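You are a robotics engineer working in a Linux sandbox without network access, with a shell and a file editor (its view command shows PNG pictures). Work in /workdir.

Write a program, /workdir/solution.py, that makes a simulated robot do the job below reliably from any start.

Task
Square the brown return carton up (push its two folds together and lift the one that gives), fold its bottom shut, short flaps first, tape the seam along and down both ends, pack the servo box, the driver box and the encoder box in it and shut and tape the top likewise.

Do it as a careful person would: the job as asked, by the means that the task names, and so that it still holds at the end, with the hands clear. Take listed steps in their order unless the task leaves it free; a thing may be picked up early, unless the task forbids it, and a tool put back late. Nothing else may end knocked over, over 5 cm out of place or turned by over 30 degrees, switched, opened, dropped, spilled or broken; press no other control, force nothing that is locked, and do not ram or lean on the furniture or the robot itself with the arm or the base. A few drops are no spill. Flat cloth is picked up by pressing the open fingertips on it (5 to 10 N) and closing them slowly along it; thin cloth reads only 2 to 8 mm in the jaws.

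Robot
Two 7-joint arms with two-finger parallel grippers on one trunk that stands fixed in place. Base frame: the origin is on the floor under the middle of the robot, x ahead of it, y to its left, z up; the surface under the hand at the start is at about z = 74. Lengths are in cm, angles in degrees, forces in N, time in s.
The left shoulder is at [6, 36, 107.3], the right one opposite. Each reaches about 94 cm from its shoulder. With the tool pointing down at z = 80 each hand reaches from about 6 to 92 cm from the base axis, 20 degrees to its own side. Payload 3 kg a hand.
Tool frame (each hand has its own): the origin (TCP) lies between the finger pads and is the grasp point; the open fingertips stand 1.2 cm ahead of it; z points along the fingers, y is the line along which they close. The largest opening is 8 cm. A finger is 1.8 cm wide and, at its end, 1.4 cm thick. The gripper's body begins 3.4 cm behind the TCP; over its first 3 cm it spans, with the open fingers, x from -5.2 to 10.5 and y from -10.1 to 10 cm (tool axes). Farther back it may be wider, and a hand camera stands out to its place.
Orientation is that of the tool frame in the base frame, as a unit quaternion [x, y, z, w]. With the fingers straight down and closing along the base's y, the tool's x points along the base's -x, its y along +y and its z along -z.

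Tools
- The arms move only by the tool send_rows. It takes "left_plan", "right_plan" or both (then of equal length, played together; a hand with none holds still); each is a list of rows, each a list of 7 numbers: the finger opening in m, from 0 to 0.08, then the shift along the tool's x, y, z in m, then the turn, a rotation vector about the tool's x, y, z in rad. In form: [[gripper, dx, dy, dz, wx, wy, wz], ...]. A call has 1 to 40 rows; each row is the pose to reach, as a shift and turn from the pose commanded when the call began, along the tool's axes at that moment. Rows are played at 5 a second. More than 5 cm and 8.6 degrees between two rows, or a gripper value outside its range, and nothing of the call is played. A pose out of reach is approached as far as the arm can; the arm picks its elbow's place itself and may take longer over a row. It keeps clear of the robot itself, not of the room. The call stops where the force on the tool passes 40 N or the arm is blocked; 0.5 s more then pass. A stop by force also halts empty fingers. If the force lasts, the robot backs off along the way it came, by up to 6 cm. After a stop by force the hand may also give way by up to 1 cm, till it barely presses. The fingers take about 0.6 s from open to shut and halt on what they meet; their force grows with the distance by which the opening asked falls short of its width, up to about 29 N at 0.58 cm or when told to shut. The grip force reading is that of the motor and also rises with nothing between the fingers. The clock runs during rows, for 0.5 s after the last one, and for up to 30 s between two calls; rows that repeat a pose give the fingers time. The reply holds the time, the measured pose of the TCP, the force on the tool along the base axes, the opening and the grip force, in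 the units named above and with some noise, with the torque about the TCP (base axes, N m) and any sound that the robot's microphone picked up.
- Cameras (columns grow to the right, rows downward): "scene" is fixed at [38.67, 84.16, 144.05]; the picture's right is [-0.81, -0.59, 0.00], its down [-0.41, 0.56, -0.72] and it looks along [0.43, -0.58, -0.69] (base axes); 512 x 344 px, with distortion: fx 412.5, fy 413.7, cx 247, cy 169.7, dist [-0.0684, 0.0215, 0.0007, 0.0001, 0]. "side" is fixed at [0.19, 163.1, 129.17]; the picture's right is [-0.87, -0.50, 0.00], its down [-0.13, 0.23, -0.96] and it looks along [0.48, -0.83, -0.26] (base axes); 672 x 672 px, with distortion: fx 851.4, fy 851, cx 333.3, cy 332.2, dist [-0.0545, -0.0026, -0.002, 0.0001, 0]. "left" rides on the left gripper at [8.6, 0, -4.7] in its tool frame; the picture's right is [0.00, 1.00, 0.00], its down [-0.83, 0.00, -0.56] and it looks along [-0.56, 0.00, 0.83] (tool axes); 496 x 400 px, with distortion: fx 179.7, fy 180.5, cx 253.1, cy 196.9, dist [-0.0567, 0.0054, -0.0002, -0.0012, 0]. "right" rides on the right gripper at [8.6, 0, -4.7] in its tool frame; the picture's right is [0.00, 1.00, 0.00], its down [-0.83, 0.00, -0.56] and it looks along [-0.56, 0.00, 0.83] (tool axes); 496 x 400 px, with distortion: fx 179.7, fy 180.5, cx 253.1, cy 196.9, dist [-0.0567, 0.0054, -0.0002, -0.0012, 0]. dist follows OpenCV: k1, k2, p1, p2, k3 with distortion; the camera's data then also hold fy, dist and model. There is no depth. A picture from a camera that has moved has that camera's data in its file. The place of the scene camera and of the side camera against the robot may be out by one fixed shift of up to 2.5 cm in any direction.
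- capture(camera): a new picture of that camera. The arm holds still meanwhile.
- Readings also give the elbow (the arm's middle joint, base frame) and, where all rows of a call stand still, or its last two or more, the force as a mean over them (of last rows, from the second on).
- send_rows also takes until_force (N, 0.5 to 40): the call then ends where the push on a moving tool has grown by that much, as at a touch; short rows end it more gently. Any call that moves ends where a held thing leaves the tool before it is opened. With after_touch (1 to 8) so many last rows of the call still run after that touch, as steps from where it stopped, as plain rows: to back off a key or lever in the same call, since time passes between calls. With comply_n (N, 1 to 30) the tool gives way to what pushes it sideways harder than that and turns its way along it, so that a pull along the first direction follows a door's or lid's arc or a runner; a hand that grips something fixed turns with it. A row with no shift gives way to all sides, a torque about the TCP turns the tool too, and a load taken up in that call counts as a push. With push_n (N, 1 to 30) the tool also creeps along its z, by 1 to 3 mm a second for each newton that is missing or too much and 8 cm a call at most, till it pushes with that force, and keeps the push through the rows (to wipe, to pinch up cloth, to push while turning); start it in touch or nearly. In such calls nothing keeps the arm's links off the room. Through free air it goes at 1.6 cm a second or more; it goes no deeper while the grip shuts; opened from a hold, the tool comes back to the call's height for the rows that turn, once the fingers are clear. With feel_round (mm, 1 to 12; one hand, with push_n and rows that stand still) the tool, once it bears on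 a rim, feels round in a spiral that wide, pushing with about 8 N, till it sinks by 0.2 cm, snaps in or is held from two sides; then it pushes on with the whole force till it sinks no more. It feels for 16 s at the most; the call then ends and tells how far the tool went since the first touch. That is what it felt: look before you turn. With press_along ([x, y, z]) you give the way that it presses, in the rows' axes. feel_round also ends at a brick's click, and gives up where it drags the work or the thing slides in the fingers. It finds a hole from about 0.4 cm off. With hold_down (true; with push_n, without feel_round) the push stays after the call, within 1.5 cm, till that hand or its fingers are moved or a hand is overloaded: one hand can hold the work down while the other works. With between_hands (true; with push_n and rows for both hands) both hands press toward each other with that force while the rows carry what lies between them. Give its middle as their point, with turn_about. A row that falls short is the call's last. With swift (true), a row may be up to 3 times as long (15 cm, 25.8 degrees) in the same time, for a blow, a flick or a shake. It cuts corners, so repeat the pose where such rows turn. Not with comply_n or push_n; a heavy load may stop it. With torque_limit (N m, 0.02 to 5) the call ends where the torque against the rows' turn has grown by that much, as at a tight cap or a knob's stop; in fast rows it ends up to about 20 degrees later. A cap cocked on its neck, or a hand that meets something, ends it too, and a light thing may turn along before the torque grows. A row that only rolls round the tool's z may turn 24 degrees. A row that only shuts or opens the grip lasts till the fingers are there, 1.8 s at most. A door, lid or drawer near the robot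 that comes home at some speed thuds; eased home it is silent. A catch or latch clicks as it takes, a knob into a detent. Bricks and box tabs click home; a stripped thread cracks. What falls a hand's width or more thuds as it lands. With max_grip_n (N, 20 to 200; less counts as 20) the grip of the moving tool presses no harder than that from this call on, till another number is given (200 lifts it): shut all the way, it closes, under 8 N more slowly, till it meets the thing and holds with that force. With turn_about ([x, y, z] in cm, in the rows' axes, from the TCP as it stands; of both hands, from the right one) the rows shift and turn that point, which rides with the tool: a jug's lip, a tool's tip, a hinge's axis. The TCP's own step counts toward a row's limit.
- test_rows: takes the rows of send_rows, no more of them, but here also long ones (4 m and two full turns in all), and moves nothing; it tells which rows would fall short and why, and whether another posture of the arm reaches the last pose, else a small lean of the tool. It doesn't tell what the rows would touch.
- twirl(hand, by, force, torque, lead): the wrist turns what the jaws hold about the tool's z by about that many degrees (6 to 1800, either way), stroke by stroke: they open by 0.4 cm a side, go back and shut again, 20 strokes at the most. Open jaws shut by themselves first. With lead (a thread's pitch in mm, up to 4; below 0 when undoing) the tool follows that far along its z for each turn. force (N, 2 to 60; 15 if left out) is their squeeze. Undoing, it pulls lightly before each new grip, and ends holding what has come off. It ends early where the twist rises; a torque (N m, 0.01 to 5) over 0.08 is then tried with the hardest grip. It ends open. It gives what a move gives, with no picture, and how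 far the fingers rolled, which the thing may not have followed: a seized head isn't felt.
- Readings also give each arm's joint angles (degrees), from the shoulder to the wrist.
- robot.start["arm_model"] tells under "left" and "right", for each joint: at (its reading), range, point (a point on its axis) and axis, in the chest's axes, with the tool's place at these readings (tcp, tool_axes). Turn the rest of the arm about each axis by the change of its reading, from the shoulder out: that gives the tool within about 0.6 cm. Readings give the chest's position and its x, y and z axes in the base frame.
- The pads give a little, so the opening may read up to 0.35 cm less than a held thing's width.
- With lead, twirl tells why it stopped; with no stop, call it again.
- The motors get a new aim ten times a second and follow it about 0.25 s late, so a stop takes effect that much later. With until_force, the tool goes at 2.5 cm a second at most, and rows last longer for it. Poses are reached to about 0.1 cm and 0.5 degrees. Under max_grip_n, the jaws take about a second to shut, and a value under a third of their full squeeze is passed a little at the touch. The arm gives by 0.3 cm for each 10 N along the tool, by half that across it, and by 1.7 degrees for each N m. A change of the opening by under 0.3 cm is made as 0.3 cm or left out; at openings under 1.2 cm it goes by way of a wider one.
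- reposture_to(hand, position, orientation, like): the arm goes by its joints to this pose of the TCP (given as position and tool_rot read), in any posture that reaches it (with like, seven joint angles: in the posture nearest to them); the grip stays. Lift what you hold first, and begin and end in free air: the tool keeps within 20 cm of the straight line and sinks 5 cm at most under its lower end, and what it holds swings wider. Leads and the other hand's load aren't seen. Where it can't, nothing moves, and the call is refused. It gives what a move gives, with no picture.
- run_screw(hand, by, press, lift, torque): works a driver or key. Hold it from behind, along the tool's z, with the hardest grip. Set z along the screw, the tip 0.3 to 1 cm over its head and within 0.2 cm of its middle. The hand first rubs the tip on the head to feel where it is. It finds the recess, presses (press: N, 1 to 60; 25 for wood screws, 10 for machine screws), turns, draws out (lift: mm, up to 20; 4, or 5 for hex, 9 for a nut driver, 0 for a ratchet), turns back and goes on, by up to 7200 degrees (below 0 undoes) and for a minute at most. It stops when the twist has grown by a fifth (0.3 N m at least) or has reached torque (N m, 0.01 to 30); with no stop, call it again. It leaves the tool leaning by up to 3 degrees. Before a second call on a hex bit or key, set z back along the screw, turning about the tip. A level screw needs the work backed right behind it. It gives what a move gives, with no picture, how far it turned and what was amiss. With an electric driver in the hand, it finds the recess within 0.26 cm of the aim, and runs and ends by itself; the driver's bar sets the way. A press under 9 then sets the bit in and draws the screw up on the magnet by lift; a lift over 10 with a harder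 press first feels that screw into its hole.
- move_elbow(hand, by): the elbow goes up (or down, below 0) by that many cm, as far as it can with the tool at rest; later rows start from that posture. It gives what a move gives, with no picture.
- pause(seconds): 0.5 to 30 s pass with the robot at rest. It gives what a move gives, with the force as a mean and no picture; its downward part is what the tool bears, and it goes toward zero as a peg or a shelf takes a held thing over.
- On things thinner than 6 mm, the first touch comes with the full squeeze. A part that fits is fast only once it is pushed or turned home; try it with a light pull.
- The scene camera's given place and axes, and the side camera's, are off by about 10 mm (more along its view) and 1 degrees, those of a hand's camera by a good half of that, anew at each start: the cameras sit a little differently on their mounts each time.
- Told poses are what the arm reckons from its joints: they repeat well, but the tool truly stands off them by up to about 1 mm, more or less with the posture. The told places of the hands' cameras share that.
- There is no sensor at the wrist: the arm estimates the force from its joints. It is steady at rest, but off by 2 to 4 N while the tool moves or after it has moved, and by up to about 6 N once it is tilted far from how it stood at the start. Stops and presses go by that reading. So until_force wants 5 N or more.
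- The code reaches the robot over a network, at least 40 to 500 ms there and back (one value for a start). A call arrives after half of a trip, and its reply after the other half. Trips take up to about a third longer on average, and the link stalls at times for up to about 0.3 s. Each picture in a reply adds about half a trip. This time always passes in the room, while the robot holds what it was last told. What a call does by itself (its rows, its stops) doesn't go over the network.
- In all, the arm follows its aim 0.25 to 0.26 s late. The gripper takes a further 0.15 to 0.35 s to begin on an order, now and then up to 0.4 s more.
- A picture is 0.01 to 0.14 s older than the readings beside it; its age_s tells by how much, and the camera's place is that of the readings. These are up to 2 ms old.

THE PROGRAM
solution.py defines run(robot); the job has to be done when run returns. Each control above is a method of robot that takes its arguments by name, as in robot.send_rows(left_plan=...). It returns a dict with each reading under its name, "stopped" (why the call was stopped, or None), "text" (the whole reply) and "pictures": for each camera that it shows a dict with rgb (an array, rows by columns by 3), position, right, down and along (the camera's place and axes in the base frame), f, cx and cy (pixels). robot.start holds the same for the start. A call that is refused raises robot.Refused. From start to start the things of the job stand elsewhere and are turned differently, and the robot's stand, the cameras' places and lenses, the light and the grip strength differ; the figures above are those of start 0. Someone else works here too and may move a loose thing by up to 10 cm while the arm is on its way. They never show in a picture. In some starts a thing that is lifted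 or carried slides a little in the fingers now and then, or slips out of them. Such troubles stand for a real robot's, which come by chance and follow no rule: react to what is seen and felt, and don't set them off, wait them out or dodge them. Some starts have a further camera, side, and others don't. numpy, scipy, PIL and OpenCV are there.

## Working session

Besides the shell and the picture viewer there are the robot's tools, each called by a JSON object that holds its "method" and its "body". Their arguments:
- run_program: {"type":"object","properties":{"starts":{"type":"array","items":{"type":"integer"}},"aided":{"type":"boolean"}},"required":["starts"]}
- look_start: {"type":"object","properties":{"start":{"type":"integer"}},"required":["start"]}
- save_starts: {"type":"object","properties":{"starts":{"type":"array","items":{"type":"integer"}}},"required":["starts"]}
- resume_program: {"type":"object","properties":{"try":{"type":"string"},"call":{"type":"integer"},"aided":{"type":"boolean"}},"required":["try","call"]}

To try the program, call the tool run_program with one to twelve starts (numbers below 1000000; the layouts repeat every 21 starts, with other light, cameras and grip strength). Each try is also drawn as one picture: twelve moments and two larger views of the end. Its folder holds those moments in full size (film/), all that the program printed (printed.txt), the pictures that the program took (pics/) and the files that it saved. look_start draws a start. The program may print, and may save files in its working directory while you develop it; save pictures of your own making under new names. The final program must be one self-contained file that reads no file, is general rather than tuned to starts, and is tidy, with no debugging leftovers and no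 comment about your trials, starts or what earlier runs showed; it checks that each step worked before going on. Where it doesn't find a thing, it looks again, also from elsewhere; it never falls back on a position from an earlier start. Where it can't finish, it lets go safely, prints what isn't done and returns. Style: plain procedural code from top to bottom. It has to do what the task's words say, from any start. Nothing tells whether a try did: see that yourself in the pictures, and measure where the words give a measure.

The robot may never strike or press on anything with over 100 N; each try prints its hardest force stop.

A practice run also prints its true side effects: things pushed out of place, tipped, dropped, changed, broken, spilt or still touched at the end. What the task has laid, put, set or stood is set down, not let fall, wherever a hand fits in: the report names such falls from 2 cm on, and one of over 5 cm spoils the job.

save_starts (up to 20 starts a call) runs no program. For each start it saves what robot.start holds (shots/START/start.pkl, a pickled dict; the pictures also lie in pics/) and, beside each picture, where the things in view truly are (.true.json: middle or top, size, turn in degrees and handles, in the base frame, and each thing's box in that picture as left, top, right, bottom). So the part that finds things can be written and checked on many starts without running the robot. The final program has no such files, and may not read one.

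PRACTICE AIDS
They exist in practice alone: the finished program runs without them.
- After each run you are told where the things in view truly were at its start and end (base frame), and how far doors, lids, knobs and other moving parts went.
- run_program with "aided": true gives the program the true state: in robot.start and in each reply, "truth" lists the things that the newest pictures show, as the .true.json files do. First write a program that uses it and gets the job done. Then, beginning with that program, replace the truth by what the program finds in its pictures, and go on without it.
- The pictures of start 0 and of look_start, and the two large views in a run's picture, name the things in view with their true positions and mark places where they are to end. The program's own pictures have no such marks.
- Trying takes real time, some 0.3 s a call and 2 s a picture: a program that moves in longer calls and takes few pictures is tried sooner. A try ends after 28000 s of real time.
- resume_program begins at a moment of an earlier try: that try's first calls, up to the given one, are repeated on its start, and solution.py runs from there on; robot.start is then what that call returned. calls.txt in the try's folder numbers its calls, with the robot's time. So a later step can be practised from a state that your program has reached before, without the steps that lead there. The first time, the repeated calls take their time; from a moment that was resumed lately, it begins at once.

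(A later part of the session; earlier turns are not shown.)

View /workdir/view/a.png

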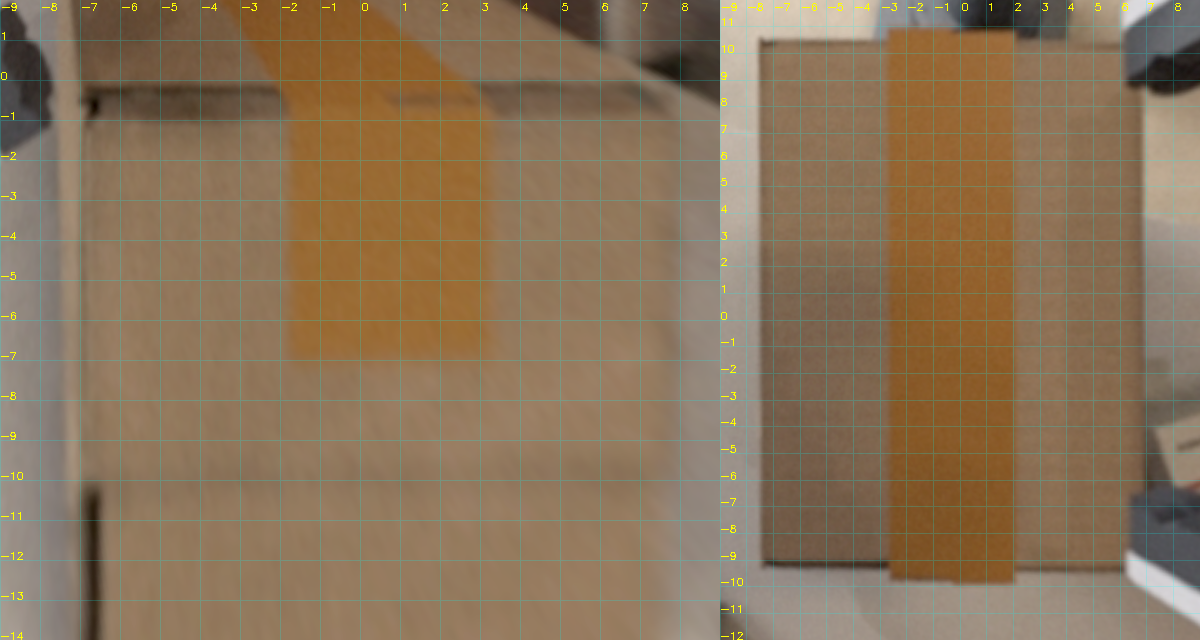

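```bash
cd /workdir
cat > /tmp/l.py <<'E'
import json,glob,pickle,numpy as np
L={}
for s in range(21):
    d={}
    for f in glob.glob('/workdir/shots/%d/**/*.true.json'%s,recursive=True):
        j=json.load(open(f)); j=j if isinstance(j,list) else j.get('things') or j.get('truth')
        for t in j: d[t['name']]=t
    L[s]=d
    o=''
    for n,k in (('brown return carton','C'),('red tape gun','G'),('servo box','S'),('driver box','D'),('encoder box','E'),('carton leaflet','B')):
        t=d.get(n); o+=' %s'%k+('(%5.1f,%5.1f,%4.0f)'%(t['centre'][0],t['centre'][1],t['yaw']) if t else '(      ---       )')
    st=pickle.load(open('/workdir/shots/%d/start.pkl'%s,'rb'))
    print('%2d'%s,o,list(st['pictures']).count('side'),np.round(st['left_position']),np.round(st['right_position']))
pickle.dump(L,open('/workdir/dev/layouts.pkl','wb'))
for n in ('servo box','driver box','encoder box','red tape gun','carton leaflet','brown return carton'): print(n,{str(L[s][n].get('size')) for s in L if n in L[s]},{L[s][n]['centre'][2] for s in L if n in L[s]})
E
python3 /tmp/l.py
```

```text
 0  C( 72.8, 29.0, -94) G( 84.8, -1.1,  -6) S( 73.6, 58.6, 101) D( 85.3, 44.8,  25) E( 78.9,-17.8,-143) B(      ---       ) 1 [ 39.  40. 107.] [ 62.   3. 106.]
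 1  C( 70.4, 29.5, -63) G( 78.5, -5.7,  -2) S( 86.6, 49.8,-163) D( 71.5, 61.8, -99) E( 79.6,-26.6,-167) B(      ---       ) 1 [ 40.  36. 107.] [ 64.   2. 108.]
 2  C( 74.2, 39.1, -84) G( 75.2,  2.4,   2) S( 74.1, 72.5,  40) D( 78.6, 60.9, -18) E( 62.2,-16.1, 139) B(      ---       ) 1 [ 37.  46. 107.] [ 48.   8. 105.]
 3  C( 76.3, 31.4,-100) G( 76.4, -4.1,  18) S( 84.7, 63.9, -99) D( 65.4, 50.8,  36) E( 81.5,-23.2,-162) B(      ---       ) 1 [ 23.  74. 102.] [ 59.  -4. 101.]
 4  C( 66.5, 30.1, -84) G( 75.8, -3.3,  -4) S( 68.6, 54.4, 173) D( 85.1, 47.5, 121) E( 73.4,-17.2,-152) B(      ---       ) 1 [ 44.  44. 103.] [ 48.   3. 104.]
 5  C( 66.5, 33.2, -82) G( 72.0,  3.8,   1) S( 66.8, 55.7, 105) D( 72.5, 69.2, 136) E( 76.5,-14.9,  79) B(      ---       ) 1 [40. 54. 97.] [ 49.  -1. 107.]
 6  C( 73.8, 34.0, -99) G( 82.2, -1.8,   3) S( 65.6, 67.5, 174) D( 84.7, 67.3,-116) E( 74.3,-18.6,  60) B(      ---       ) 1 [ 21.  75. 101.] [48.  5. 99.]
 7  C( 73.1, 33.3,-113) G( 72.2, -3.5,  -1) S( 63.8, 52.3,  94) D( 78.9, 62.4, 155) E( 80.3,-22.4,-132) B(      ---       ) 1 [ 43.  45. 101.] [ 56.  -2. 101.]
 8  C( 73.6, 28.4, -85) G( 77.8, -3.0, -13) S( 75.4, 51.1,-178) D( 82.7, 69.5, -10) E( 69.9,-24.6, -20) B(      ---       ) 1 [ 24.  74. 101.] [58. -1. 98.]
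 9  C( 70.8, 41.8, -88) G( 72.3,  4.1, -10) S( 69.0, 61.0,-105) D( 69.5, 71.5, 174) E( 67.8,-16.4, -87) B(      ---       ) 1 [19. 76. 98.] [ 60.   4. 107.]
10  C( 65.0, 32.2, -67) G( 78.8, -2.1,   8) S( 68.6, 51.1, -60) D( 80.0, 57.3,-145) E( 81.4,-21.1, -47) B(      ---       ) 1 [ 43.  52. 104.] [ 67.  -4. 106.]
11  C( 72.3, 36.0, -90) G( 75.2,  2.4,   2) S( 75.7, 68.7,-180) D( 67.7, 57.2, -73) E( 64.7,-14.8,-165) B(      ---       ) 1 [ 38.  52. 101.] [ 48.   5. 104.]
12  C( 70.3, 35.0, -80) G( 76.9,  0.1,  12) S( 67.3, 52.8, -96) D( 88.2, 55.9,   1) E( 63.0,-19.5, -36) B(      ---       ) 1 [39. 50. 98.] [ 67.  -1. 102.]
13  C( 72.4, 36.8, -90) G( 78.9,  4.1,   2) S( 77.0, 56.5, 119) D( 72.5, 72.7,  87) E( 76.8,-21.0, -41) B(      ---       ) 1 [42. 54. 99.] [60.  3. 98.]
14  C( 74.4, 26.5,-102) G(      ---       ) S( 82.9, 61.6,  24) D( 77.1, 45.1,  27) E( 81.8,-26.1,-163) B(      ---       ) 1 [ 45.  51. 105.] [ 49.   2. 107.]
15  C( 72.3, 36.0, -90) G( 75.2,  2.4,   2) S( 62.4, 60.4,-167) D( 81.2, 57.5, 130) E( 63.4,-12.8, -80) B(      ---       ) 1 [ 39.  51. 103.] [ 62.   1. 106.]
16  C( 75.5, 30.0,-121) G( 76.6,  0.0,   3) S( 69.2, 50.2, -92) D( 85.0, 48.6,-164) E( 64.6,-15.6, -53) B(      ---       ) 1 [ 49.  41. 103.] [52.  4. 98.]
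17  C( 70.8, 38.4,-112) G( 74.4,  5.4,   3) S( 61.6, 70.7, 102) D( 83.3, 67.5,  32) E( 63.0,-22.4, -22) B(      ---       ) 1 [ 37.  53. 102.] [ 60.   3. 106.]
18  C( 72.3, 36.0, -90) G( 75.2,  2.4,   2) S( 71.1, 73.2,-125) D( 70.1, 57.4,  20) E( 64.6,-15.7, -48) B(      ---       ) 1 [ 48.  51. 104.] [ 48.   7. 104.]
19  C( 65.7, 34.4, -72) G( 71.7,  1.5,  -1) S( 61.9, 66.1,-133) D( 83.2, 45.7,-131) E( 65.7,-16.8,  45) B(      ---       ) 1 [ 37.  49. 105.] [ 55.   1. 104.]
20  C( 76.1, 34.1, 141) G(      ---       ) S( 76.7, 67.6, 133) D( 62.9, 64.1, -41) E( 61.4,-13.4,-143) B(      ---       ) 1 [ 47.  48. 103.] [ 41.   7. 107.]
servo box {'[10.5, 5.2, 4.2]'} {76.1}
driver box {'[8.5, 4.6, 3.0]'} {75.5}
encoder box {'[8.0, 5.0, 3.4]'} {75.7}
red tape gun {'[30.7, 12.5, 5.8]'} {76.9}
carton leaflet set() set()
brown return carton {'[20.0, 9.1, 0.4]'} {74.2}
```

```bash
cd /workdir; ls -la . dev | head -100
```

```text
.:
total 52
drwxr-xr-x  8 agent agent 4096 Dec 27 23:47 .
drwxr-xr-x 22 root  root  4096 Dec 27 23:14 ..
drwxr-xr-x  2 agent agent 4096 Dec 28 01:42 dev
drwxr-xr-x  2 agent agent 4096 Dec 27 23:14 pics
drwxr-xr-x 35 agent agent 4096 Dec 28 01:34 runs
drwxr-xr-x 23 agent agent 4096 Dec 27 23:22 shots
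-rw-r--r--  1 agent agent 9422 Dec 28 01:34 solution.py
drwxr-xr-x  3 agent agent 4096 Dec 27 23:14 start0
drwxr-xr-x  2 agent agent 4096 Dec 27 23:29 view

dev:
total 196
drwxr-xr-x 2 agent agent  4096 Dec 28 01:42 .
drwxr-xr-x 8 agent agent  4096 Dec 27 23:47 ..
-rw-r--r-- 1 agent agent  2057 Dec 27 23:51 cam.py
-rw-r--r-- 1 agent agent   671 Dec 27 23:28 e1.py
-rw-r--r-- 1 agent agent   592 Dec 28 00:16 e10.py
-rw-r--r-- 1 agent agent   355 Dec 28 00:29 e11.py
-rw-r--r-- 1 agent agent  1067 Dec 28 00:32 e12.py
-rw-r--r-- 1 agent agent  1235 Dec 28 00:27 e13.py
-rw-r--r-- 1 agent agent   798 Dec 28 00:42 e14.py
-rw-r--r-- 1 agent agent   946 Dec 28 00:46 e15.py
-rw-r--r-- 1 agent agent   994 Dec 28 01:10 e16.py
-rw-r--r-- 1 agent agent  1405 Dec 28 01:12 e17.py
-rw-r--r-- 1 agent agent  1611 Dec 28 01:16 e18.py
-rw-r--r-- 1 agent agent   456 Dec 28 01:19 e19.py
-rw-r--r-- 1 agent agent  1022 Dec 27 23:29 e2.py
-rw-r--r-- 1 agent agent  1579 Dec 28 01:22 e20.py
-rw-r--r-- 1 agent agent   369 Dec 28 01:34 e21.py
-rw-r--r-- 1 agent agent   642 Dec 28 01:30 e22.py
-rw-r--r-- 1 agent agent  1246 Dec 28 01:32 e23.py
-rw-r--r-- 1 agent agent   983 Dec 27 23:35 e3.py
-rw-r--r-- 1 agent agent  1720 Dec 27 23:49 e4.py
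-rw-r--r-- 1 agent agent   768 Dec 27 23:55 e5.py
-rw-r--r-- 1 agent agent  1634 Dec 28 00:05 e6.py
-rw-r--r-- 1 agent agent  2583 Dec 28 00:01 e7.py
-rw-r--r-- 1 agent agent  2124 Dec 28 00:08 e8.py
-rw-r--r-- 1 agent agent  2419 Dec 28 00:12 e9.py
-rw-r--r-- 1 agent agent  3014 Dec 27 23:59 kin.py
-rw-r--r-- 1 agent agent 67608 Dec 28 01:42 layouts.pkl
-rw-r--r-- 1 agent agent  9053 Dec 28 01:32 lib0.py
-rw-r--r-- 1 agent agent  1037 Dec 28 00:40 t.py
-rwxr-xr-x 1 agent agent   675 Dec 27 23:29 v.py
```

```bash
cd /workdir/dev; cat lib0.py; echo ------; cat kin.py; echo ------; cat cam.py; echo -----; cat v.py
```

```text
import numpy as np, json, pickle, math
import cv2
from scipy.spatial.transform import Rotation as Rot
np.set_printoptions(precision=2, suppress=True, linewidth=160)

class S: pass
st = S()

def unit(v):
    v = np.asarray(v, float); return v / np.linalg.norm(v)
def rot(axis, deg):
    return Rot.from_rotvec(unit(axis) * math.radians(deg)).as_matrix()
X, Y, Z = np.eye(3)
def frame(z, x):
    z = unit(z); x = np.asarray(x, float); x = unit(x - z * (x @ z))
    return np.column_stack([x, np.cross(z, x), z])
DOWN = frame(-Z, -X)
def meas(h, r=None):
    r = r or st.last
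    return np.array(r[h + '_position'], float), Rot.from_quat(r[h + '_tool_rot']).as_matrix()
def init(robot):
    st.robot = robot; st.last = robot.start
    st.cmd = {h: meas(h) for h in ('left', 'right')}
    st.grip = {h: (8.0 if robot.start[h + '_opening'] > 7.8 else robot.start[h + '_opening']) for h in ('left', 'right')}
    st.n = 0
def took(r):
    st.last = {**st.last, **r}
    for l in r['text'].split('\n'):
        if not l.startswith(('left_', 'right_', 'time', 'chest', 'left joints', 'right joints', 'taken', 'stops so far')) and l != r['stopped'] and 'picture' not in l and l.strip() and r['stopped'] is None: print('   >>', l[:150])
    return r
def show(tag=''):
    r = st.last
    for h in ('left', 'right'):
        print(tag, h[0], 't=%.1f' % r['time'], 'p', r[h + '_position'], 'F', r[h + '_force'], 'M', r[h+'_moment'], 'op', r[h + '_opening'], 'gf', r[h + '_grasp_force'], 'q', r[h + '_joint angles'])
    if r['stopped']: print('   STOPPED', r['stopped'])
def interp(a, b, step=4.0, turn=8.0, n=None):
    (p0, R0), (p1, R1) = a, b
    w = Rot.from_matrix(R0.T @ R1).as_rotvec()
    if n is None:
        n = max(1, int(math.ceil(max(np.linalg.norm(p1 - p0) / step, math.degrees(np.linalg.norm(w)) / turn) - 1e-6)))
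    return [(p0 + (p1 - p0) * k / n, R0 @ Rot.from_rotvec(w * k / n).as_matrix()) for k in range(1, n + 1)]
def play(paths, grips=None, **kw):
    """paths: hand -> list of (p, R) or (p, R, grip)."""
    n = max(len(v) for v in paths.values())
    paths = {h: list(v) + [v[-1]] * (n - len(v)) for h, v in paths.items()}
    for i in range(0, n, 40):
        args = {}
        for h, path in paths.items():
            p0, R0 = st.cmd[h]; rows = []
            for q in path[i:i + 40]:
                if len(q) > 2: st.grip[h] = q[2]
                rows.append([st.grip[h] / 100] + list(R0.T @ (q[0] - p0) / 100) + list(Rot.from_matrix(R0.T @ q[1]).as_rotvec()))
            args[h + '_plan'] = [[float(v) for v in row] for row in rows]
        r = took(st.robot.send_rows(**args, **kw))
        for h, path in paths.items():
            q = path[min(n, i + 40) - 1]
            st.cmd[h] = (np.array(q[0], float), q[1])
            if r['stopped'] or np.linalg.norm(meas(h)[0] - q[0]) > 1.5 or any(k in kw for k in ('push_n', 'comply_n')):
                st.cmd[h] = meas(h)
        if r['stopped']:
            print('   stopped:', r['stopped']); return r
    return r
def go(h, p=None, R=None, grip=None, step=4.0, turn=8.0, **kw):
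    p = st.cmd[h][0] if p is None else np.array(p, float)
    R = st.cmd[h][1] if R is None else R
    if grip is not None: st.grip[h] = grip
    return play({h: interp(st.cmd[h], (p, R), step, turn)}, **kw)
def go2(L, Rr, step=4.0, turn=8.0, **kw):
    n = max(len(interp(st.cmd['left'], L, step, turn)), len(interp(st.cmd['right'], Rr, step, turn)))
    return play({'left': interp(st.cmd['left'], L, n=n), 'right': interp(st.cmd['right'], Rr, n=n)}, **kw)
def snap(cam, name=None):
    r = took(st.robot.capture(camera=cam))
    if name:
        pickle.dump({'pic': r['pictures'][cam], 'truth': r.get('truth')}, open(name + '.pkl', 'wb'))
    return r['pictures'][cam]
CAM_P = np.array([8.6, 0, -4.7]); CAM_R = np.column_stack([[0, 1, 0], unit([-0.8266, 0, -0.5628]), unit([-0.5628, 0, 0.8266])])
def cam_pose(eye, target, up):
    """Tool pose that puts the hand camera at eye looking at target; up = direction toward the picture's bottom."""
    a = unit(np.array(target, float) - eye); d = np.asarray(up, float); d = unit(d - a * (a @ d))
    R = np.column_stack([np.cross(d, a), d, a]) @ CAM_R.T
    return np.array(eye, float) - R @ CAM_P, R
def T(name):
    for t in st.last.get('truth') or []:
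        if t['name'] == name or t['name'] == 'brown return carton ' + name: return t
def cstate(tag=''):
    out = []
    for t in st.last.get('truth') or []:
        n = t['name']
        if n == 'brown return carton': out.insert(0, 'C%s y%.0f t%s' % (t['centre'], t['yaw'], t.get('tilt')))
        elif n.startswith('brown') and 'now' in t and abs(t['now']) > 1.5 and 'back wall' not in n:
            out.append('%s=%.0f' % (''.join(w[0] for w in n.split()[3:]).replace('f', 'f'), t['now']))
    r = st.last
    print(tag, ' '.join(out[:1] + sorted(out[1:])), '| FL', r['left_force'], 'FR', r['right_force'])
def tilt(yaw, a, xdir):
    """Tool tilted by a degrees from straight down toward the yaw direction; xdir = rough tool x."""
    d = rot(Z, yaw) @ X
    return frame(-Z * math.cos(math.radians(a)) + d * math.sin(math.radians(a)), xdir)
TIP = 1.2
def tipat(p, R):
    return np.array(p, float) - TIP * R[:, 2], R
ROLLER = np.array([14.1, -5.15, 0]); GRIP_G = np.array([-4.6, -1.8, 0])
def gun_R(s, lam):
    a = math.radians(lam)
    u = -(math.cos(a) * Z + math.sin(a) * s); v = -(math.cos(a) * s - math.sin(a) * Z)
    return np.column_stack([u, v, np.cross(u, v)])
def gun_tool(roller, s, lam):
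    Rt = gun_R(s, lam) @ st.gun_rel[1].T
    return np.array(roller, float) - Rt @ (st.gun_rel[0] + st.gun_rel[1] @ ROLLER), Rt
def gun_true_rel(h):
    """in-hand pose from truth, assuming swivel about the tool's y only"""
    g = T('red tape gun'); p, R = meas(h)
    c = R.T @ (np.array(g['centre']) - p); hd = R.T @ (np.array(g['handles'][0]) - p)
    return c, hd
def Fv(h): return np.array(st.last[h + '_force'], float)
def parts():
    return {t['name'][20:]: t for t in st.last.get('truth') or [] if t['name'].startswith('brown return carton')}
def turn_over(G, a, half, G2, r0, r1, gam=25, op=4.0, lift=5, F=7):
    """squeeze at G +- half*a, roll about a from r0 to r1, set down with the grip point at G2"""
    g = math.radians(gam); Rm = {h: frame(-sg * a * math.cos(g) - Z * math.sin(g), Z) for h, sg in (('left', 1), ('right', -1))}
    def pose(Gp, w, r):
        return [tipat(Gp + sg * a * (w + 0.9 * math.sin(g)), rot(a, r) @ Rm[h]) for h, sg in (('left', 1), ('right', -1))]
    st.grip['left'] = st.grip['right'] = op
    go2(*pose(G + 14 * Z, half + 4, r0)); go2(*pose(G, half + 3, r0)); go2(*pose(G, half + 1, r0), step=1)
    F0 = Fv('left') - Fv('right')
    for w in np.arange(half + 0.3, half - 1.5, -0.2):
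        go2(*pose(G, w, r0), step=0.4); f = (Fv('left') - Fv('right') - F0) @ a / 2; cstate('w %.1f f %.1f' % (w, f))
        if f > F: break
    P = []
    for k in np.linspace(0, 1, 25)[1:]:
        P.append(pose(G + (G2 + Z - G) * k + Z * lift * math.sin(math.pi * k) ** 0.6, w, r0 + (r1 - r0) * np.clip((k - 0.05) / 0.85, 0, 1)))
    play({'left': [p[0] for p in P], 'right': [p[1] for p in P]}); cstate('turned'); snap('side')
    go2(*pose(G2, w, r1), step=0.3); cstate('down')
    go2(*pose(G2, half + 3, r1), step=0.7); cstate('free')
    go2(*pose(G2 + 14 * Z, half + 5, r1))
def pusher(H, n, phi, tau, cam, r2=4.4, op=8.0, off=0.0):
    """tool pose whose inner finger lies on a flap hinged at H (outward normal n) folded by phi"""
    t, f = math.radians(tau), math.radians(phi)
    R = frame(-Z * math.cos(t) - n * math.sin(t), cam)
    yi = -n * math.cos(t) + Z * math.sin(t)
    u = -n * math.sin(f) + Z * math.cos(f); m = n * math.cos(f) + Z * math.sin(f)
    if phi < 90 - tau: tip = H + r2 * u + (0.37 + off) * m - yi * (op / 2 + 1.4)
    else: tip = H + (r2 - 1.4) * u + (0.37 + off) * m - yi * op / 2
    return tipat(tip, R)
def play2(P, **kw): return play({'left': [p[0] for p in P], 'right': [p[1] for p in P]}, **kw)
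def up(P, d): return [(p + d * Z, R) for p, R in P]
def on_flap(H, n, phi, R, r, side=0.0, off=0.0):
    """tool pose with orientation R whose fingertip (at tool y = side) lies on a flap at radius r"""
    f = math.radians(phi)
    u = -n * math.sin(f) + Z * math.cos(f); m = n * math.cos(f) + Z * math.sin(f)
    tip = H + r * u + (0.37 + off + 0.9 * abs(R[:, 0] @ m) + 0.7 * abs(R[:, 1] @ m)) * m - side * R[:, 1]
    return tipat(tip, R)
def cpose():
    """centre and the direction of the long axis (toward the left wall) from truth"""
    P = parts(); c = T('brown return carton'); t = T('brown return carton inside top')
    return np.array(t['centre']), rot(Z, c['yaw'] + 180) @ X
def gun_from_truth(h='right'):
    c, hd = gun_true_rel(h); sw = math.degrees(math.atan2(c[2] - hd[2], hd[0] - c[0]))
    st.gun_rel = (c, rot(Y, sw) @ np.column_stack([-X, Y, -Z])); print('gun rel', c, hd, 'swivel %.1f' % sw)
def yaw_of(v): return math.degrees(math.atan2(v[1], v[0]))
def look(h, eye, target, upv, name=None):
    go(h, *cam_pose(np.array(eye, float), np.array(target, float), upv)); return snap(h, name)
------
import numpy as np, pickle, math
from scipy.spatial.transform import Rotation as Rot
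exec(open('/workdir/dev/lib0.py').read())
_s = pickle.load(open('/workdir/shots/0/start.pkl','rb'))
AM = _s['arm_model']; CH = np.array([0,0,107.3])
def rodr(a, t):
    K = np.array([[0,-a[2],a[1]],[a[2],0,-a[0]],[-a[1],a[0],0]])
    return np.eye(3) + math.sin(t)*K + (1-math.cos(t))*K@K
class Arm:
    def __init__(s, h):
        m = AM[h]; s.h=h
        s.at=np.array(m['at']); s.rng=np.array(m['range']); s.pt=np.array(m['point'])+CH
        s.ax=np.array([unit(a) for a in m['axis']]); s.tcp=np.array(m['tcp'])+CH
        U,_,V=np.linalg.svd(np.array(m['tool_axes']).T); s.R0=U@V
    def fk(s, q):
        R=np.eye(3); t=np.zeros(3); P=[];A=[]
        for i in range(7):
            P.append(R@s.pt[i]+t); A.append(R@s.ax[i])
            Ri=rodr(s.ax[i], math.radians(q[i]-s.at[i]))
            t=R@(s.pt[i]-Ri@s.pt[i])+t; R=R@Ri
        return R@s.tcp+t, R@s.R0, np.array(P), np.array(A)
    def ik(s, p, R, q, it=60, margin=2):
        q=np.array(q,float); lo=s.rng[:,0]+margin; hi=s.rng[:,1]-margin
        lo[3]=30
        for k in range(it):
            pp,RR,P,A=s.fk(q)
            e=np.r_[(p-pp)/30, Rot.from_matrix(R@RR.T).as_rotvec()]
            J=np.vstack([np.cross(A,pp-P).T/30, A.T])
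            u=(q-(lo+hi)/2)/((hi-lo)/2)
            g=-(u**5)*0.3; g[2]-=0.1*u[2]
            if k>it-8: g*=0
            Ji=J.T@np.linalg.inv(J@J.T+1e-3*np.eye(6))
            dq=Ji@e+(np.eye(7)-Ji@J)@g
            dq*=min(1,0.3/np.abs(dq).max()) if np.abs(dq).max()>0 else 1
            q=np.clip(q+np.degrees(dq),lo,hi)
        pp,RR,P,A=s.fk(q)
        return q, np.linalg.norm(p-pp), math.degrees(np.linalg.norm(Rot.from_matrix(R@RR.T).as_rotvec()))
    def reach(s,p,R,q0=None,tries=8):
        p=np.array(p,float); best=None; rs=np.random.RandomState(0)
        seeds=[q0 if q0 is not None else s.at]+[s.at+rs.uniform(-1,1,7)*[30,20,40,20,90,30,120] for _ in range(tries)]
        for q in seeds:
            r=s.ik(p,R,q)
            if best is None or r[1]+r[2]*.3<best[1]+best[2]*.3: best=r
            if best[1]<0.1 and best[2]<0.5: break
        return best
ARM={h:Arm(h) for h in ('left','right')}
def rep(h,p,R,q0=None,tag=''):
    q,e,a=ARM[h].reach(p,R,q0); P=ARM[h].fk(q)[2]
    print(tag,h[0],'OK ' if e<.1 and a<.5 else 'BAD','%.1f %.1f'%(e,a),'q',q.round(0),'elbow',P[3].round(0),'wrist',P[5].round(0)); return q

def follow(h,poses,q,verbose=True):
    """differential following through the list of poses"""
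    A=ARM[h]; p0,R0=A.fk(q)[:2]; worst=0
    for k,(p,R) in enumerate(poses):
        e_=0;mn=999
        for pp,RR in interp((p0,R0),(np.array(p,float),R),3,6):
            q,e,a=A.ik(pp,RR,q,it=14); e_=max(e_,e+a*.3); mn=min(mn,np.minimum(q-A.rng[:,0],A.rng[:,1]-q).min())
        P=A.fk(q)[2]
        if verbose: print(k,h[0],np.round(p),'err %.1f margin %.0f'%(e_,mn),'q',q.round(0),'elb',P[3].round(0),'wr',P[5].round(0))
        p0,R0=np.array(p,float),R; worst=max(worst,e_)
    return q
------
import numpy as np, cv2, pickle, json
def camR(pic): return np.column_stack([pic['right'], pic['down'], pic['along']])
def project(pic, P):
    q = (np.asarray(P, float) - np.array(pic['position'])) @ camR(pic)
    x, y = q[..., 0] / q[..., 2], q[..., 1] / q[..., 2]
    k1, k2, p1, p2, k3 = pic['dist']; r2 = x * x + y * y
    g = 1 + r2 * (k1 + r2 * (k2 + r2 * k3))
    return np.stack([pic['f'] * (x * g + 2 * p1 * x * y + p2 * (r2 + 2 * x * x)) + pic['cx'], pic['fy'] * (y * g + p1 * (r2 + 2 * y * y) + 2 * p2 * x * y) + pic['cy']], -1)
def rays(pic, uv):
    K = np.array([[pic['f'], 0, pic['cx']], [0, pic['fy'], pic['cy']], [0, 0, 1]])
    n = cv2.undistortPointsIter(np.array(uv, float).reshape(-1, 1, 2), K, np.array(pic['dist'], float), None, None, (3, 50, 1e-9)).reshape(-1, 2)
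    return np.c_[n, np.ones(len(n))] @ camR(pic).T
def ortho(pic, o, a, b, ar, br, res=0.05, grid=1):
    A, B = np.meshgrid(np.arange(ar[0], ar[1], res), np.arange(br[1], br[0], -res))
    uv = project(pic, o + A[..., None] * a + B[..., None] * b).astype(np.float32)
    im = cv2.remap(pic['rgb'], uv[..., 0], uv[..., 1], cv2.INTER_CUBIC)
    im = np.clip(255 * (im / 255.) ** 0.7, 0, 255).astype(np.uint8).copy()
    if grid:
        ov = im.copy()
        for x in np.arange(np.ceil(ar[0] / grid) * grid, ar[1], grid):
            c = int((x - ar[0]) / res); cv2.line(ov, (c, 0), (c, im.shape[0]), (0, 255, 255), 1); cv2.putText(im, '%g' % x, (c + 1, 10), 0, .35, (255, 255, 0)); cv2.putText(ov, '%g' % x, (c + 1, 10), 0, .35, (255, 255, 0))
        for y in np.arange(np.ceil(br[0] / grid) * grid, br[1], grid):
            c = int((br[1] - y) / res); cv2.line(ov, (0, c), (im.shape[1], c), (0, 255, 255), 1); cv2.putText(im, '%g' % y, (0, c - 1), 0, .35, (255, 255, 0)); cv2.putText(ov, '%g' % y, (0, c - 1), 0, .35, (255, 255, 0))
        im = cv2.addWeighted(im, .8, ov, .2, 0)
    return im
def loadpic(f):
    d = json.load(open(f.replace('.png', '.json'))); d['rgb'] = cv2.imread(f)[..., ::-1].copy(); return d
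def save(f, im): cv2.imwrite(f, im[..., ::-1])
-----
#!/usr/bin/env python3
"""v.py out.png scale cols file[:x0,y0,x1,y1] ... : montage"""
import sys
from PIL import Image
out, sc, cols = sys.argv[1], float(sys.argv[2]), int(sys.argv[3])
ims = []
for a in sys.argv[4:]:
    f, _, c = a.partition(':')
    im = Image.open(f).convert('RGB')
    if c: im = im.crop(tuple(int(v) for v in c.split(',')))
    ims.append(im.resize((int(im.width * sc), int(im.height * sc)), Image.LANCZOS))
w = max(i.width for i in ims); h = max(i.height for i in ims)
rows = (len(ims) + cols - 1) // cols
W = Image.new('RGB', (w * min(cols, len(ims)), h * rows))
for k, im in enumerate(ims): W.paste(im, ((k % cols) * w, (k // cols) * h))
W.save(out)
```

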